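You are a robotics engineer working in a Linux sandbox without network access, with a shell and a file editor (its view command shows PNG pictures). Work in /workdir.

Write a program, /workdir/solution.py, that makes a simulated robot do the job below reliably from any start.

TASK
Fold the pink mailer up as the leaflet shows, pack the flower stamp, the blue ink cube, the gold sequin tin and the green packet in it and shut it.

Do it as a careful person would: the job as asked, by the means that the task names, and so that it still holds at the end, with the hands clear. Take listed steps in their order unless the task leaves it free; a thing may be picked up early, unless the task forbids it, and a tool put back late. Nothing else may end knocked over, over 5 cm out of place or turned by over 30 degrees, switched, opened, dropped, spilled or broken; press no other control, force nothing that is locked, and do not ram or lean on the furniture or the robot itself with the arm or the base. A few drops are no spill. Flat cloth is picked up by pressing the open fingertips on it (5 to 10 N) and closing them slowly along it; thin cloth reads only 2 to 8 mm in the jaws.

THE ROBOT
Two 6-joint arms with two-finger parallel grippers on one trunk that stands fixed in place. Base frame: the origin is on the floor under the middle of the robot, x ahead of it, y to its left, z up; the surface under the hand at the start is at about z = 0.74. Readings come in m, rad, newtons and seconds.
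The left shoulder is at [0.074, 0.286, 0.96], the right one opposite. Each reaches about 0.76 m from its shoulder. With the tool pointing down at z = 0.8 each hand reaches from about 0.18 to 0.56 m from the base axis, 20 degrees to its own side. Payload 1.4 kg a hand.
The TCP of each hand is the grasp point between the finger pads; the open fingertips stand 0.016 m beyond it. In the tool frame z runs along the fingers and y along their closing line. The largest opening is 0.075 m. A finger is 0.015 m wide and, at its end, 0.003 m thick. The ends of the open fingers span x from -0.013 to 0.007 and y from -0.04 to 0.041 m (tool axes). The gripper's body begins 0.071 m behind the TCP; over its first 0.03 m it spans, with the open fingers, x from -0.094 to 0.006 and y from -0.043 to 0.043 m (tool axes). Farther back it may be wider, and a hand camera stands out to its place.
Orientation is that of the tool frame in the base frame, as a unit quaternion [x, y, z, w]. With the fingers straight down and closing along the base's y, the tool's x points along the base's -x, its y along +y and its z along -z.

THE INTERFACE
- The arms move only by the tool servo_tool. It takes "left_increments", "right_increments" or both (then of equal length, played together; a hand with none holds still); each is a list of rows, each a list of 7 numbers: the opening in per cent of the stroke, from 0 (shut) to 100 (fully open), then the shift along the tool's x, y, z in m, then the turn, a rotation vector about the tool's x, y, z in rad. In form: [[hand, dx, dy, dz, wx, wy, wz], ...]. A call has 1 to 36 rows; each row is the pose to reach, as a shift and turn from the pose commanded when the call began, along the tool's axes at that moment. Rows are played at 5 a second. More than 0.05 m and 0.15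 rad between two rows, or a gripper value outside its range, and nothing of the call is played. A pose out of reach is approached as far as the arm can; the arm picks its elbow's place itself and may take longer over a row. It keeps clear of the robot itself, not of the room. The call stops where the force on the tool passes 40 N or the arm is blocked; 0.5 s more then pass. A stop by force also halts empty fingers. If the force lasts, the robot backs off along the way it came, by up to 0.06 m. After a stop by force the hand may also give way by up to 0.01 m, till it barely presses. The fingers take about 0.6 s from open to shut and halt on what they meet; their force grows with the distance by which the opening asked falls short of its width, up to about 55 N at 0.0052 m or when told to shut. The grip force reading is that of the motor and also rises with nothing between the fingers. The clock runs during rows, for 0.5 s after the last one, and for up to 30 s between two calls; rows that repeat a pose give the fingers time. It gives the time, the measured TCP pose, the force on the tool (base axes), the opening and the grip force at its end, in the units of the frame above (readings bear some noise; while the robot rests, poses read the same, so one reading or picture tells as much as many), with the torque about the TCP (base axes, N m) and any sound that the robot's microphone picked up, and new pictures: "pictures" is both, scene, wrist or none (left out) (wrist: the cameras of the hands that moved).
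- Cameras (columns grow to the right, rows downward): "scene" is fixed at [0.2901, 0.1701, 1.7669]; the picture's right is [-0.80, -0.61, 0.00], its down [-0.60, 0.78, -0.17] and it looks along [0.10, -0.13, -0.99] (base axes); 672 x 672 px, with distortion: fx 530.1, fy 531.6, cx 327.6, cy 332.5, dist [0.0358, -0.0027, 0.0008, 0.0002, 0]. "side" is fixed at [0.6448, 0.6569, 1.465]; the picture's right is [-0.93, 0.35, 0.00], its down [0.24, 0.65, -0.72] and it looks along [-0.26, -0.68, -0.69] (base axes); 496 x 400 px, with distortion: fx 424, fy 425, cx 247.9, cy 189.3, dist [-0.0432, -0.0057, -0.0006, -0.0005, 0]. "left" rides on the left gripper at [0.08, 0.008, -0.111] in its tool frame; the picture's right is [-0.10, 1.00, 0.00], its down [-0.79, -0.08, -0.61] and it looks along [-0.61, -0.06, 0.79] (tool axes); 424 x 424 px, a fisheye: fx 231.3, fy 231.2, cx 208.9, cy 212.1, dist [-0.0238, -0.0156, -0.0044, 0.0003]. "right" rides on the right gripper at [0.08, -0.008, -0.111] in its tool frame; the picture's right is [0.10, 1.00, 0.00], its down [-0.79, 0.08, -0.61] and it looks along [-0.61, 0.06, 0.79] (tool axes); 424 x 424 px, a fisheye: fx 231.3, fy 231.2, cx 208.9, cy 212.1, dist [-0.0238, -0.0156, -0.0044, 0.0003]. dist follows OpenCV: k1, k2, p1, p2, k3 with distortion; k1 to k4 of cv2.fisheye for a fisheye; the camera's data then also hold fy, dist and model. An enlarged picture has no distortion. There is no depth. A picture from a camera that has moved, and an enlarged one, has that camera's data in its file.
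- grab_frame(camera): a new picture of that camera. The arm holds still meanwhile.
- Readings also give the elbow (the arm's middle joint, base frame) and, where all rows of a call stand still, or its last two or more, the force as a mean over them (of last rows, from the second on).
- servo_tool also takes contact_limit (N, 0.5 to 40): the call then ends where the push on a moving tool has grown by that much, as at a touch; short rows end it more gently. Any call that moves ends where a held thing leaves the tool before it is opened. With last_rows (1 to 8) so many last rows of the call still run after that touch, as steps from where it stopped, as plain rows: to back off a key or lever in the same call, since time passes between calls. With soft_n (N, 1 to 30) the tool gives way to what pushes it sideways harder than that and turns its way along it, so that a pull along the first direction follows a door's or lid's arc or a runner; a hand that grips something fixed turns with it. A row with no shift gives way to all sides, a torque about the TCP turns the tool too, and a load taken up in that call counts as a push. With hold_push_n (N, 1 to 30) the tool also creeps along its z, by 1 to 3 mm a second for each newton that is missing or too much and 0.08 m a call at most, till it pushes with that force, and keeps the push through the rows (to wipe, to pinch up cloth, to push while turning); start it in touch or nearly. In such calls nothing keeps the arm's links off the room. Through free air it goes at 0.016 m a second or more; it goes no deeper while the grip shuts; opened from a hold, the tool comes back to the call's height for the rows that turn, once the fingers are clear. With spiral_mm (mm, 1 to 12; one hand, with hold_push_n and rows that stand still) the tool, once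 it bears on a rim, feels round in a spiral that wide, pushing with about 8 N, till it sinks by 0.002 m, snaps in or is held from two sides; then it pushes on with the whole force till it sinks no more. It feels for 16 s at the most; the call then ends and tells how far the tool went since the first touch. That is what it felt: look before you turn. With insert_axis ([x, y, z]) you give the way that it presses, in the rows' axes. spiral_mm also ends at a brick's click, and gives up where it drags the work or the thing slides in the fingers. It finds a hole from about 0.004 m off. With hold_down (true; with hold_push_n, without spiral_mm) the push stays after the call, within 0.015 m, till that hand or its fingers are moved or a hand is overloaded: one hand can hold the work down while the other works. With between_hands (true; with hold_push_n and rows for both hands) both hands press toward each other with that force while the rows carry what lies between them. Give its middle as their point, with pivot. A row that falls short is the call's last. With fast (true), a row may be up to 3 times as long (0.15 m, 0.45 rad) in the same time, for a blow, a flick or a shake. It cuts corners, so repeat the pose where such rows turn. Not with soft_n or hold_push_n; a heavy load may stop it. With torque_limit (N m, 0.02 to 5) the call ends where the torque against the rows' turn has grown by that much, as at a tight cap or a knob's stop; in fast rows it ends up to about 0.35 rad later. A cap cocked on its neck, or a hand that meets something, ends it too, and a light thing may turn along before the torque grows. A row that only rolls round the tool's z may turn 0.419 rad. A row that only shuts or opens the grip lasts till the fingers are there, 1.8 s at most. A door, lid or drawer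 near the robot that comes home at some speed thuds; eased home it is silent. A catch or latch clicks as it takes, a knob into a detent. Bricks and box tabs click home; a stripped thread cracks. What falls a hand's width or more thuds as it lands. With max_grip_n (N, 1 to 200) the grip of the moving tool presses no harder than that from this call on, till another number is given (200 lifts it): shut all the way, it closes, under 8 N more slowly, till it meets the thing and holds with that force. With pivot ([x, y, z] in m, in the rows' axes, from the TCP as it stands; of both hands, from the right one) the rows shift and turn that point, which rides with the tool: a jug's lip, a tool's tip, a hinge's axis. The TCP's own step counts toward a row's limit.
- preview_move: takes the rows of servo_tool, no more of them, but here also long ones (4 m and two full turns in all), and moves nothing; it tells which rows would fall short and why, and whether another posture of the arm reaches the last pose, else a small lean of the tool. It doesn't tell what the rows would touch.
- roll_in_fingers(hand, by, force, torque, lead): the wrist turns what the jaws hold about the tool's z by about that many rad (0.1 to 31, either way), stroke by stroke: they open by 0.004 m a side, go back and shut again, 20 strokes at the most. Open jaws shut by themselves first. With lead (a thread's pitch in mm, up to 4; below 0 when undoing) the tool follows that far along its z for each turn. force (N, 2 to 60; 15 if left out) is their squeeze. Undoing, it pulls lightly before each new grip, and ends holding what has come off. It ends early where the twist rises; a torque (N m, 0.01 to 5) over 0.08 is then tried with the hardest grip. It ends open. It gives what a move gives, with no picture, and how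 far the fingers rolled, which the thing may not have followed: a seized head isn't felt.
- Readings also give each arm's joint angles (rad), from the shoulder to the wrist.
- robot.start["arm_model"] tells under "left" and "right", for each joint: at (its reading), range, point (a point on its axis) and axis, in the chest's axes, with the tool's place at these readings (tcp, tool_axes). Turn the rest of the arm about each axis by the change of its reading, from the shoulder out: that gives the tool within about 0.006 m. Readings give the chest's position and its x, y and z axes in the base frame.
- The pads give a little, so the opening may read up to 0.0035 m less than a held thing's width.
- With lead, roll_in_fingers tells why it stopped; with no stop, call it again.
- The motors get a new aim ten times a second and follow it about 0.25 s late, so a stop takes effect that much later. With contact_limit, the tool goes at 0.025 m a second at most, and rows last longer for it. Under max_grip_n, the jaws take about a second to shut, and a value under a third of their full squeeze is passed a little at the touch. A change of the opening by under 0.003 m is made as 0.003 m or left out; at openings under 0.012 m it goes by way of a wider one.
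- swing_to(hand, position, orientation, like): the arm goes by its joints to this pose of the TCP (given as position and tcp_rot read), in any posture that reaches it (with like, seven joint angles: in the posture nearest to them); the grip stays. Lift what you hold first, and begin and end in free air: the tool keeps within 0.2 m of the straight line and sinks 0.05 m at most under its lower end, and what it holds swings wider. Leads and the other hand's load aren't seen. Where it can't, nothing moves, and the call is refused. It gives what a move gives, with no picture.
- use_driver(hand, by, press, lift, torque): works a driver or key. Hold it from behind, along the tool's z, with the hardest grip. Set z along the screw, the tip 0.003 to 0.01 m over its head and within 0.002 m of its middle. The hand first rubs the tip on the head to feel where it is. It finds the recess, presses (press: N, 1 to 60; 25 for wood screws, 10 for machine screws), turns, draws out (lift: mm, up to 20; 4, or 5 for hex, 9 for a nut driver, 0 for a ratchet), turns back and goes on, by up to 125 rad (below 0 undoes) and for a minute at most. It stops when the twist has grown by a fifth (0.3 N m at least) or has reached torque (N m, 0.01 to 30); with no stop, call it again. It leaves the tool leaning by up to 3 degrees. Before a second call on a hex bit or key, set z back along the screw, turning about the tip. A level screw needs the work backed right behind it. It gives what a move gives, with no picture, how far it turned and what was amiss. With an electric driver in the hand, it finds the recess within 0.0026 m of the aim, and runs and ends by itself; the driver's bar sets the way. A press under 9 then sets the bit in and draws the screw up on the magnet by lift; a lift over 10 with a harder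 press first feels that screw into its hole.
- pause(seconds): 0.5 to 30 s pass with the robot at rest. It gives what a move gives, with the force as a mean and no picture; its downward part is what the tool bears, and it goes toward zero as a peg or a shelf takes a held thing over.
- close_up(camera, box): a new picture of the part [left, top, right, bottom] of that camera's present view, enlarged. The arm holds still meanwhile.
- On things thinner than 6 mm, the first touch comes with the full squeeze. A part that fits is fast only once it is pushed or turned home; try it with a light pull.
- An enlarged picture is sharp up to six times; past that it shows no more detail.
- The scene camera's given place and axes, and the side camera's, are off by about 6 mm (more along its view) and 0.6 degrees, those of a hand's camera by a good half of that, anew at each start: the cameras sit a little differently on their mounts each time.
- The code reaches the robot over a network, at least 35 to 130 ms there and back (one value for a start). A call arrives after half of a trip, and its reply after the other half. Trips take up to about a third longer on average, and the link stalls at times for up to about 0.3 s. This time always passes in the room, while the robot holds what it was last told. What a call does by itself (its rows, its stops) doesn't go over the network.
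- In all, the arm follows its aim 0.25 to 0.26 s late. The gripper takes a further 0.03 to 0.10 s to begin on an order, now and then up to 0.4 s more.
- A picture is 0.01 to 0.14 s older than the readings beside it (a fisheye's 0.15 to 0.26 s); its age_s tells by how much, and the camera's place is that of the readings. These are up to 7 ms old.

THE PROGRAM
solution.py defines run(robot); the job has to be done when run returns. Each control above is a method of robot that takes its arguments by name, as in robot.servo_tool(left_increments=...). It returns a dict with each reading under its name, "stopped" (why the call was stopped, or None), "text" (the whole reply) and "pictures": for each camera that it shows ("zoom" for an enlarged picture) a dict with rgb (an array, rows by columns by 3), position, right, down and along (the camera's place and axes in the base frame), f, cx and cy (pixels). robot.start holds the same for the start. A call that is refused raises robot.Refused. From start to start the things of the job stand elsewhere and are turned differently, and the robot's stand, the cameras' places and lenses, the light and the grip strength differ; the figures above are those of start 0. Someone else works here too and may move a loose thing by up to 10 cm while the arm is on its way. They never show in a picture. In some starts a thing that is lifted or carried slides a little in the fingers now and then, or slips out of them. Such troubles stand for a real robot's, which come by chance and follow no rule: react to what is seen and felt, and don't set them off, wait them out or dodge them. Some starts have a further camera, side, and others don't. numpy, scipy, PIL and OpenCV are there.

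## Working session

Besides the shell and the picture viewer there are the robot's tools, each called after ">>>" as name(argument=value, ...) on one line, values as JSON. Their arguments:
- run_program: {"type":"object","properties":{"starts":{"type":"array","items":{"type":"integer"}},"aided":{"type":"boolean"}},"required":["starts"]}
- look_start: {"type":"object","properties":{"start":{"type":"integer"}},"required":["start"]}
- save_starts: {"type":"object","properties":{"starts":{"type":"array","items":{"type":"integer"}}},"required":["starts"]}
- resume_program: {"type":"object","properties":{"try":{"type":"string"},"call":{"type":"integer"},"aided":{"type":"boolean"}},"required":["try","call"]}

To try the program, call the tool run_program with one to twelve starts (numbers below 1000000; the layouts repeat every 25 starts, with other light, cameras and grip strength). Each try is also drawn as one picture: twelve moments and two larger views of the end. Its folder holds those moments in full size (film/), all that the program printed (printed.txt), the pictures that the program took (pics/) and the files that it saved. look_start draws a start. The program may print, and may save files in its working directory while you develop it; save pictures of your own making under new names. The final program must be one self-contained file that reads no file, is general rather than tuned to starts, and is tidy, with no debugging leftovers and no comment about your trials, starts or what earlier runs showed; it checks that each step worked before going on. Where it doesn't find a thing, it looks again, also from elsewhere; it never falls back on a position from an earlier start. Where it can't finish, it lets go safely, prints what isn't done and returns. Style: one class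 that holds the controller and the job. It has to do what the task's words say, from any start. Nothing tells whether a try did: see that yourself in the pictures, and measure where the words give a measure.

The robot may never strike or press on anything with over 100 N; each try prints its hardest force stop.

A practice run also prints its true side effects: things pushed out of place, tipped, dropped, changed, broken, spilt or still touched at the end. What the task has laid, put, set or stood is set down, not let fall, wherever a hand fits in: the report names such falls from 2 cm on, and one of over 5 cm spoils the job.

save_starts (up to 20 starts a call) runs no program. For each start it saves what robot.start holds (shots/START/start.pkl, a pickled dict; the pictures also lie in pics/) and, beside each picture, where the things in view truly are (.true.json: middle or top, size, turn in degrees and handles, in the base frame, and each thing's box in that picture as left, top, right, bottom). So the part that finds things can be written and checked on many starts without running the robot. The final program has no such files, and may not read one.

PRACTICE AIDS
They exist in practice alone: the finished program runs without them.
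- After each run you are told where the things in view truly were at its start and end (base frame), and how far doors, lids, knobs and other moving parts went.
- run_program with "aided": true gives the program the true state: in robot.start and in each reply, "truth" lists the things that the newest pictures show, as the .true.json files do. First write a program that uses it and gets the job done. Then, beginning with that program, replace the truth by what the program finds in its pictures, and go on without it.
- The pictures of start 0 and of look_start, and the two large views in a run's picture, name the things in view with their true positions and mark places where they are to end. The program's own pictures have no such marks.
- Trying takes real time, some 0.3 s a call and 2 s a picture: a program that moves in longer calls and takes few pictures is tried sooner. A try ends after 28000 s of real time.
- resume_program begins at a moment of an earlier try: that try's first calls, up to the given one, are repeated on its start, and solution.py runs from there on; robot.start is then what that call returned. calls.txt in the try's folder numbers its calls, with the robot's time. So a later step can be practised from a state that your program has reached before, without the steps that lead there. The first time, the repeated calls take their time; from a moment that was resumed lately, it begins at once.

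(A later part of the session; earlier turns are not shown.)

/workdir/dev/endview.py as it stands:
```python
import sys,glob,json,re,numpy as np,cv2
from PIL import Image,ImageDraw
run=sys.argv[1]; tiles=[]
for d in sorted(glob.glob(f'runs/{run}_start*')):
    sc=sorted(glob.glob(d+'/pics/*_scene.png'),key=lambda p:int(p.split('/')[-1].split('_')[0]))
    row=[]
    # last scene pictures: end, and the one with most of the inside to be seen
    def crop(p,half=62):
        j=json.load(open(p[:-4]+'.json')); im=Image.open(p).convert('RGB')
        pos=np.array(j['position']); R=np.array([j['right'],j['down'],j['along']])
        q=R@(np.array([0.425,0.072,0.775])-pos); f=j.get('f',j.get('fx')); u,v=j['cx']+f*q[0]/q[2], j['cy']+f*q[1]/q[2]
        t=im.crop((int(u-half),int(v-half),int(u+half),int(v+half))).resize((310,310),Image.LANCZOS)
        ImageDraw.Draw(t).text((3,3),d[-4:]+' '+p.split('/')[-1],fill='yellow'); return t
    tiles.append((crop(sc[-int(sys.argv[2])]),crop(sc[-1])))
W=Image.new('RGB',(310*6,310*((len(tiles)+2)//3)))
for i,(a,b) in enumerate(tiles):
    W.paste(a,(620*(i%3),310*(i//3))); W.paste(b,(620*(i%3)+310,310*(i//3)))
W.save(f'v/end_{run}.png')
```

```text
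truly, at the start (base frame, m): pink mailer middle [0.311, 0.08, 0.741], turned -53.0 degrees; flower stamp middle [0.539, -0.148, 0.757], turned -19.0 degrees; pink mailer inside top [0.314, 0.082, 0.743], turned -53.0 degrees; blue ink cube middle [0.57, -0.082, 0.757], turned -33.0 degrees; gold sequin tin middle [0.602, -0.015, 0.757], turned -25.0 degrees; green packet middle [0.633, 0.051, 0.757], turned -21.0 degrees; pink mailer right front ear middle [0.311, -0.073, 0.741], turned to -0.0 degrees (shut 90.0, open 0.0); pink mailer right wall top middle [0.409, -0.052, 0.741], turned to 0.0 degrees (shut 90.0, open 0.0); pink mailer right inner wall middle [0.43, -0.08, 0.741], turned to 0.0 degrees (shut 90.0, open 0.0); pink mailer right outer wall middle [0.389, -0.024, 0.741], turned to 0.0 degrees (shut 90.0, open 0.0); pink mailer left outer wall middle [0.233, 0.184, 0.741], turned to 0.0 degrees (shut 90.0, open 0.0); pink mailer left back ear middle [0.311, 0.232, 0.741], turned to 0.0 degrees (shut 90.0, open 0.0); pink mailer left wall top middle [0.212, 0.211, 0.741], turned to 0.0 degrees (shut 90.0, open 0.0); pink mailer back wall middle [0.385, 0.135, 0.741], turned to -0.0 degrees (shut 90.0, open 0.0); pink mailer front wall middle [0.236, 0.024, 0.741], turned to 0.0 degrees (shut 90.0, open 0.0); pink mailer left inner wall middle [0.191, 0.239, 0.741], turned to 0.0 degrees (shut 90.0, open 0.0)
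truly, at the end (base frame, m): pink mailer middle [0.418, 0.068, 0.741], turned -81.0 degrees; flower stamp middle [0.444, 0.106, 0.751], turned 10.0 degrees; pink mailer inside top [0.422, 0.068, 0.743], turned -81.0 degrees; blue ink cube middle [0.464, 0.039, 0.751], turned -81.0 degrees; gold sequin tin middle [0.386, 0.094, 0.751], turned -87.0 degrees; green packet middle [0.407, 0.033, 0.751], turned 9.0 degrees; pink mailer right wall top middle [0.433, -0.026, 0.805], turned to 86.5 degrees (shut 90.0, open 0.0); pink mailer left wall top middle [0.403, 0.162, 0.804], turned to 90.4 degrees (shut 90.0, open 0.0); pink mailer right outer wall middle [0.434, -0.03, 0.773], turned to 89.6 degrees (shut 90.0, open 0.0); pink mailer right front ear middle [0.399, -0.032, 0.772], turned to 89.5 degrees (shut 90.0, open 0.0); pink mailer left outer wall middle [0.402, 0.165, 0.773], turned to 89.6 degrees (shut 90.0, open 0.0); pink mailer right lid wing middle [0.433, -0.018, 0.779], turned to 89.4 degrees (shut 90.0, open 0.0); pink mailer right inner wall middle [0.433, -0.023, 0.774], turned to 92.8 degrees (shut 90.0, open 0.0); pink mailer left lid wing middle [0.405, 0.153, 0.779], turned to 90.5 degrees (shut 90.0, open 0.0); pink mailer left inner wall middle [0.404, 0.158, 0.773], turned to 88.9 degrees (shut 90.0, open 0.0); pink mailer left back ear middle [0.436, 0.167, 0.771], turned to 89.6 degrees (shut 90.0, open 0.0)
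truly, parts that move: pink mailer right front ear turns from 90 (shut) to 0 (open) degrees: -0 at the start, -66.8 to 153.6 on the way, 89.5 at the end; pink mailer right wall top turns from 90 (shut) to 0 (open) degrees: 0 at the start, -0.2 to 98.1 on the way, 86.5 at the end; pink mailer right inner wall turns from 90 (shut) to 0 (open) degrees: 0 at the start, 0 to 109.4 on the way, 92.8 at the end; pink mailer right outer wall turns from 90 (shut) to 0 (open) degrees: 0 at the start, -14.6 to 90.4 on the way, 89.6 at the end; pink mailer left outer wall turns from 90 (shut) to 0 (open) degrees: 0 at the start, 0 to 90.4 on the way, 89.6 at the end; pink mailer left back ear turns from 90 (shut) to 0 (open) degrees: 0 at the start, -70.9 to 156.4 on the way, 89.6 at the end; pink mailer left wall top turns from 90 (shut) to 0 (open) degrees: 0 at the start, 0 to 98.2 on the way, 90.4 at the end; pink mailer back wall turns from 90 (shut) to 0 (open) degrees: -0 at the start, -0.1 to 92.2 on the way, 89.3 at the end
The mailer is folded, packed and shut.

start 9018: the program ran to its end; ended at 845 s after 549 calls; force stops 0; side effects: none; picture: runs/149_start9018/film.png
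truly, at the start (base frame, m): pink mailer middle [0.406, 0.087, 0.741], turned -104.0 degrees; flower stamp middle [0.485, -0.135, 0.757], turned -140.0 degrees; pink mailer inside top [0.41, 0.086, 0.743], turned -104.0 degrees; blue ink cube middle [0.526, -0.195, 0.757], turned -154.0 degrees; gold sequin tin middle [0.568, -0.256, 0.757], turned -146.0 degrees; green packet middle [0.609, -0.316, 0.757], turned -142.0 degrees; pink mailer right inner wall middle [0.359, -0.107, 0.741], turned to 0.0 degrees (shut 90.0, open 0.0); pink mailer right wall top middle [0.367, -0.074, 0.741], turned to 0.0 degrees (shut 90.0, open 0.0); pink mailer right front ear middle [0.288, -0.011, 0.741], turned to -0.0 degrees (shut 90.0, open 0.0); pink mailer front wall middle [0.316, 0.108, 0.741], turned to 0.0 degrees (shut 90.0, open 0.0); pink mailer right outer wall middle [0.376, -0.04, 0.741], turned to 0.0 degrees (shut 90.0, open 0.0); pink mailer right back ear middle [0.466, -0.054, 0.741], turned to 0.0 degrees (shut 90.0, open 0.0); swap goods board middle [0.547, -0.226, 0.744], turned -146.0 degrees; pink mailer left front ear middle [0.346, 0.227, 0.741], turned to -0.0 degrees (shut 90.0, open 0.0); pink mailer back wall middle [0.497, 0.065, 0.741], turned to -0.0 degrees (shut 90.0, open 0.0); pink mailer right lid wing middle [0.56, -0.064, 0.741], turned to 0.0 degrees (shut 90.0, open 0.0)
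truly, at the end (base frame, m): pink mailer middle [0.424, 0.053, 0.741], turned -84.0 degrees; flower stamp middle [0.452, 0.09, 0.751], turned -174.0 degrees; pink mailer inside top [0.428, 0.054, 0.743], turned -84.0 degrees; blue ink cube middle [0.459, 0.022, 0.751], turned -174.0 degrees; gold sequin tin middle [0.392, 0.082, 0.751], turned -105.0 degrees; green packet middle [0.406, 0.015, 0.751], turned -174.0 degrees; pink mailer left wall top middle [0.414, 0.148, 0.804], turned to 91.4 degrees (shut 90.0, open 0.0); pink mailer right wall top middle [0.435, -0.041, 0.805], turned to 87.3 degrees (shut 90.0, open 0.0); pink mailer left outer wall middle [0.414, 0.151, 0.773], turned to 89.6 degrees (shut 90.0, open 0.0); pink mailer left front ear middle [0.38, 0.144, 0.772], turned to 89.5 degrees (shut 90.0, open 0.0); pink mailer left lid wing middle [0.416, 0.14, 0.779], turned to 90.9 degrees (shut 90.0, open 0.0); pink mailer left inner wall middle [0.414, 0.144, 0.773], turned to 87.9 degrees (shut 90.0, open 0.0); pink mailer left back ear middle [0.447, 0.152, 0.771], turned to 89.6 degrees (shut 90.0, open 0.0); pink mailer right outer wall middle [0.435, -0.045, 0.773], turned to 89.6 degrees (shut 90.0, open 0.0); pink mailer right front ear middle [0.401, -0.045, 0.772], turned to 89.5 degrees (shut 90.0, open 0.0); pink mailer right lid wing middle [0.435, -0.033, 0.779], turned to 90.0 degrees (shut 90.0, open 0.0)
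truly, parts that move: pink mailer right inner wall turns from 90 (shut) to 0 (open) degrees: 0 at the start, 0 to 111.6 on the way, 92.1 at the end; pink mailer right wall top turns from 90 (shut) to 0 (open) degrees: 0 at the start, -0.4 to 98.3 on the way, 87.3 at the end; pink mailer right front ear turns from 90 (shut) to 0 (open) degrees: -0 at the start, -59 to 153.6 on the way, 89.5 at the end; pink mailer front wall turns from 90 (shut) to 0 (open) degrees: 0 at the start, -0.1 to 155 on the way, 89.5 at the end; pink mailer right outer wall turns from 90 (shut) to 0 (open) degrees: 0 at the start, -14.1 to 90.4 on the way, 89.6 at the end; pink mailer right back ear turns from 90 (shut) to 0 (open) degrees: 0 at the start, -69.2 to 144.9 on the way, 89.6 at the end; pink mailer left front ear turns from 90 (shut) to 0 (open) degrees: -0 at the start, -59 to 160.3 on the way, 89.5 at the end; pink mailer back wall turns from 90 (shut) to 0 (open) degrees: -0 at the start, -0.1 to 92.2 on the way, 91.2 at the end
The mailer is folded, packed and shut.

start 9021: the program ran to its end; ended at 1726 s after 928 calls; force stops 1, the hardest at 43 N; side effects: none; picture: runs/149_start9021/film.png
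truly, at the start (base frame, m): pink mailer middle [0.281, 0.224, 0.741], turned -58.0 degrees; flower stamp middle [0.259, -0.343, 0.757], turned -11.0 degrees; pink mailer inside top [0.284, 0.226, 0.743], turned -58.0 degrees; blue ink cube middle [0.28, -0.273, 0.757], turned -25.0 degrees; gold sequin tin middle [0.302, -0.202, 0.757], turned -17.0 degrees; green packet middle [0.323, -0.132, 0.757], turned -13.0 degrees; pink mailer right outer wall middle [0.351, 0.114, 0.741], turned to 0.0 degrees (shut 90.0, open 0.0); pink mailer right front ear middle [0.269, 0.071, 0.741], turned to -0.0 degrees (shut 90.0, open 0.0); pink mailer right wall top middle [0.37, 0.085, 0.741], turned to 0.0 degrees (shut 90.0, open 0.0); pink mailer right inner wall middle [0.388, 0.056, 0.741], turned to 0.0 degrees (shut 90.0, open 0.0); pink mailer right back ear middle [0.424, 0.17, 0.741], turned to 0.0 degrees (shut 90.0, open 0.0); pink mailer front wall middle [0.203, 0.174, 0.741], turned to 0.0 degrees (shut 90.0, open 0.0); pink mailer back wall middle [0.36, 0.274, 0.741], turned to -0.0 degrees (shut 90.0, open 0.0); swap goods board middle [0.291, -0.238, 0.744], turned -17.0 degrees; pink mailer right lid wing middle [0.497, 0.23, 0.741], turned to 0.0 degrees (shut 90.0, open 0.0); pink mailer left front ear middle [0.138, 0.278, 0.741], turned to -0.0 degrees (shut 90.0, open 0.0)
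truly, at the end (base frame, m): pink mailer middle [0.423, 0.072, 0.741], turned -83.0 degrees; flower stamp middle [0.459, 0.112, 0.751], turned 97.0 degrees; pink mailer inside top [0.427, 0.072, 0.743], turned -83.0 degrees; blue ink cube middle [0.465, 0.046, 0.751], turned -82.0 degrees; gold sequin tin middle [0.399, 0.104, 0.751], turned -22.0 degrees; green packet middle [0.407, 0.035, 0.751], turned 6.0 degrees; pink mailer right wall top middle [0.435, -0.023, 0.805], turned to 89.4 degrees (shut 90.0, open 0.0); pink mailer left wall top middle [0.411, 0.166, 0.804], turned to 91.0 degrees (shut 90.0, open 0.0); pink mailer right outer wall middle [0.436, -0.026, 0.773], turned to 89.6 degrees (shut 90.0, open 0.0); pink mailer left outer wall middle [0.411, 0.169, 0.773], turned to 89.6 degrees (shut 90.0, open 0.0); pink mailer right front ear middle [0.402, -0.027, 0.772], turned to 89.5 degrees (shut 90.0, open 0.0); pink mailer right lid wing middle [0.435, -0.015, 0.779], turned to 89.1 degrees (shut 90.0, open 0.0); pink mailer right inner wall middle [0.435, -0.019, 0.774], turned to 90.0 degrees (shut 90.0, open 0.0); pink mailer left lid wing middle [0.413, 0.158, 0.779], turned to 89.6 degrees (shut 90.0, open 0.0); pink mailer left inner wall middle [0.412, 0.162, 0.773], turned to 88.3 degrees (shut 90.0, open 0.0); pink mailer left front ear middle [0.378, 0.162, 0.772], turned to 89.5 degrees (shut 90.0, open 0.0)
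truly, parts that move: pink mailer right outer wall turns from 90 (shut) to 0 (open) degrees: 0 at the start, -13.2 to 90.4 on the way, 89.6 at the end; pink mailer right front ear turns from 90 (shut) to 0 (open) degrees: -0 at the start, -61.9 to 154 on the way, 89.5 at the end; pink mailer right wall top turns from 90 (shut) to 0 (open) degrees: 0 at the start, -0.3 to 99.3 on the way, 89.4 at the end; pink mailer right inner wall turns from 90 (shut) to 0 (open) degrees: 0 at the start, 0 to 107.3 on the way, 90 at the end; pink mailer right back ear turns from 90 (shut) to 0 (open) degrees: 0 at the start, -68.9 to 145.8 on the way, 89.6 at the end; pink mailer front wall turns from 90 (shut) to 0 (open) degrees: 0 at the start, 0 to 155.9 on the way, 89.7 at the end; pink mailer back wall turns from 90 (shut) to 0 (open) degrees: -0 at the start, -0.1 to 92.2 on the way, 89.3 at the end; pink mailer right lid wing turns from 90 (shut) to 0 (open) degrees: 0 at the start, 0 to 152.5 on the way, 89.1 at the end
Trouble with packing the flower stamp: the right hand does not hold the good.
Trouble with packing the flower stamp: stopped in row 3 (right hand): the force on the tool passed its limit at 43 N (the readings are from after the stop); the commanded pose is now the measured one.
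Trouble with packing the flower stamp: the flower stamp is not where it is expected.
The mailer is folded, packed and shut.

start 9024: the program ran to its end; ended at 887 s after 557 calls; force stops 0; side effects: none; picture: runs/149_start9024/film.png
truly, at the start (base frame, m): pink mailer middle [0.32, 0.188, 0.741], turned -62.0 degrees; flower stamp middle [0.379, -0.304, 0.757], turned -47.0 degrees; pink mailer inside top [0.324, 0.189, 0.743], turned -62.0 degrees; blue ink cube middle [0.437, -0.261, 0.757], turned -61.0 degrees; gold sequin tin middle [0.497, -0.217, 0.757], turned -53.0 degrees; green packet middle [0.555, -0.173, 0.757], turned -49.0 degrees; pink mailer right front ear middle [0.296, 0.036, 0.741], turned to -0.0 degrees (shut 90.0, open 0.0); pink mailer front wall middle [0.238, 0.144, 0.741], turned to 0.0 degrees (shut 90.0, open 0.0); pink mailer right outer wall middle [0.381, 0.073, 0.741], turned to 0.0 degrees (shut 90.0, open 0.0); pink mailer right wall top middle [0.397, 0.042, 0.741], turned to 0.0 degrees (shut 90.0, open 0.0); swap goods board middle [0.467, -0.239, 0.744], turned -53.0 degrees; pink mailer right inner wall middle [0.413, 0.011, 0.741], turned to 0.0 degrees (shut 90.0, open 0.0); pink mailer right back ear middle [0.459, 0.122, 0.741], turned to 0.0 degrees (shut 90.0, open 0.0); pink mailer left front ear middle [0.182, 0.253, 0.741], turned to -0.0 degrees (shut 90.0, open 0.0); pink mailer back wall middle [0.403, 0.231, 0.741], turned to -0.0 degrees (shut 90.0, open 0.0); pink mailer left outer wall middle [0.26, 0.303, 0.741], turned to 0.0 degrees (shut 90.0, open 0.0)
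truly, at the end (base frame, m): pink mailer middle [0.423, 0.076, 0.741], turned -84.0 degrees; pink mailer inside top [0.427, 0.076, 0.743], turned -84.0 degrees; blue ink cube middle [0.467, 0.046, 0.751], turned -84.0 degrees; gold sequin tin middle [0.398, 0.107, 0.751], turned -57.0 degrees; green packet middle [0.405, 0.039, 0.751], turned -84.0 degrees; pink mailer left wall top middle [0.413, 0.17, 0.804], turned to 91.9 degrees (shut 90.0, open 0.0); pink mailer right wall top middle [0.433, -0.019, 0.805], turned to 89.0 degrees (shut 90.0, open 0.0); pink mailer left outer wall middle [0.413, 0.174, 0.773], turned to 89.6 degrees (shut 90.0, open 0.0); pink mailer left lid wing middle [0.414, 0.162, 0.779], turned to 89.8 degrees (shut 90.0, open 0.0); pink mailer left front ear middle [0.379, 0.167, 0.772], turned to 89.5 degrees (shut 90.0, open 0.0); pink mailer left inner wall middle [0.413, 0.167, 0.773], turned to 87.5 degrees (shut 90.0, open 0.0); pink mailer left back ear middle [0.446, 0.174, 0.771], turned to 89.6 degrees (shut 90.0, open 0.0); pink mailer right outer wall middle [0.434, -0.022, 0.773], turned to 89.6 degrees (shut 90.0, open 0.0); pink mailer right lid wing middle [0.433, -0.011, 0.779], turned to 90.1 degrees (shut 90.0, open 0.0); pink mailer right front ear middle [0.399, -0.023, 0.772], turned to 89.5 degrees (shut 90.0, open 0.0); pink mailer right inner wall middle [0.433, -0.015, 0.774], turned to 90.3 degrees (shut 90.0, open 0.0)
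truly, parts that move: pink mailer right front ear turns from 90 (shut) to 0 (open) degrees: -0 at the start, -68.9 to 154.9 on the way, 89.5 at the end; pink mailer front wall turns from 90 (shut) to 0 (open) degrees: 0 at the start, 0 to 158.1 on the way, 89.4 at the end; pink mailer right outer wall turns from 90 (shut) to 0 (open) degrees: 0 at the start, -12.8 to 90.4 on the way, 89.6 at the end; pink mailer right wall top turns from 90 (shut) to 0 (open) degrees: 0 at the start, -0.4 to 98.2 on the way, 89 at the end; pink mailer right inner wall turns from 90 (shut) to 0 (open) degrees: 0 at the start, 0 to 104.1 on the way, 90.3 at the end; pink mailer right back ear turns from 90 (shut) to 0 (open) degrees: 0 at the start, -72.1 to 147.7 on the way, 89.5 at the end; pink mailer left front ear turns from 90 (shut) to 0 (open) degrees: -0 at the start, -68.9 to 159.6 on the way, 89.5 at the end; pink mailer back wall turns from 90 (shut) to 0 (open) degrees: -0 at the start, -0.1 to 92.2 on the way, 91.1 at the end
The mailer is folded, packed and shut.
```

```bash
cd /workdir && python3 dev/endview.py 149 4 && cmp solution.py runs/149_start9021/solution.py && cmp solution.py runs/147_start9001/solution.py && echo same
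```

```text
same
```

View /workdir/v/end_149.png

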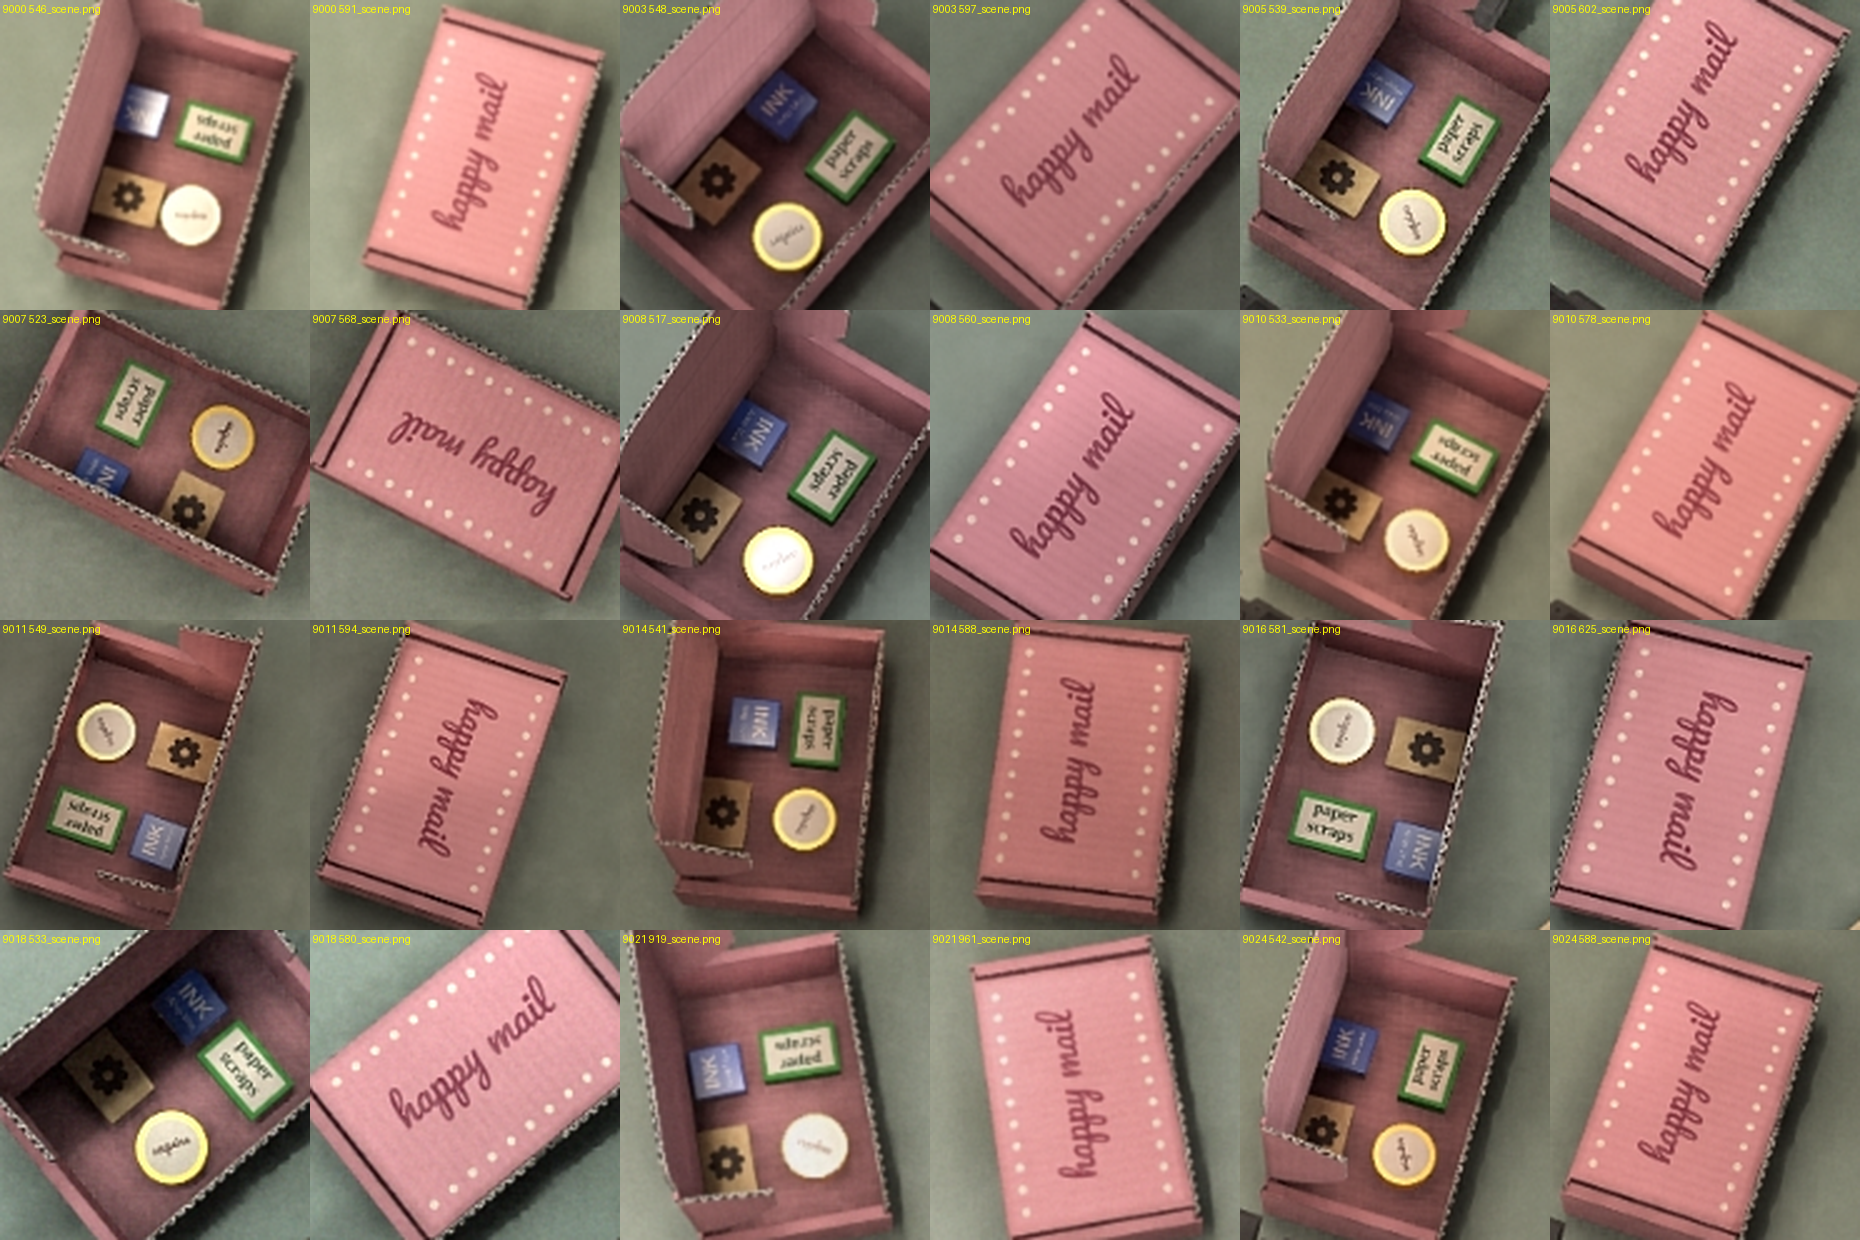

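View /workdir/runs/149_start9021/film.png

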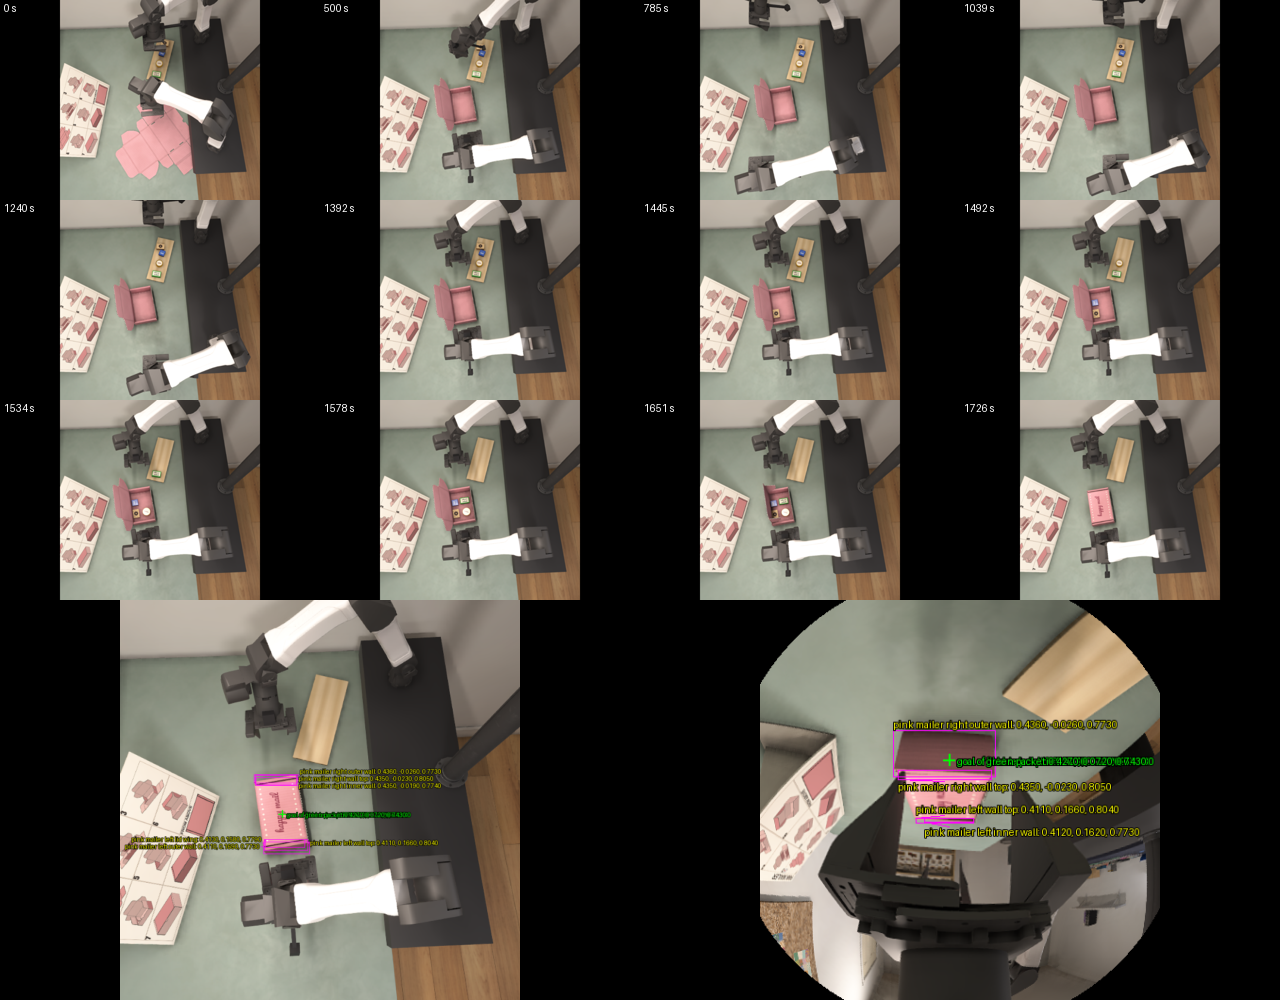

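```bash
cd /workdir && grep -n "^import\|^from\|^class \|^def run\|print(" solution.py; echo; grep -n -i "truth\|pickle\|open(\|imwrite\|\.save\|debug\|todo\|start [0-9]\|earlier run" solution.py; echo; grep -n "#" solution.py | grep -v -- "# ---" | cut -c1-170 | head -40; sed -n 1,14p solution.py
```

```text
8:import itertools
9:import re
10:from types import SimpleNamespace
12:import cv2
13:import numpy as np
14:from scipy.spatial.transform import Rotation
511:class Packer:
980:                    print(f"While letting go: {trouble}.")
1920:                print(f"Trouble with {title}: {trouble}.")
1928:                print("Not done: " + ", ".join(title for title, *_ in steps[number:]) + ".")
1930:        print("The mailer is folded, packed and shut.")
1933:def run(robot):


256:# Per arm: shift and turn of its mount, joint offsets, sag, shift and turn of its camera.
384:# Colours are log(red / green), log(blue / green) and half the log of the lightness.
1626:            # The hand's slanted view tells little along its line of sight.
"""Folds the pink mailer up, packs the four goods in it and shuts it.

Lengths are in mm, forces in N and angles in degrees (joints and the state
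estimate are in radians). The mailer's frame has its origin on the table under
the middle of its base, x toward the lid and y to the left. Waypoints in that
frame are written for the left hand and are mirrored for the right one.
"""
import itertools
import re
from types import SimpleNamespace

import cv2
import numpy as np
from scipy.spatial.transform import Rotation
```

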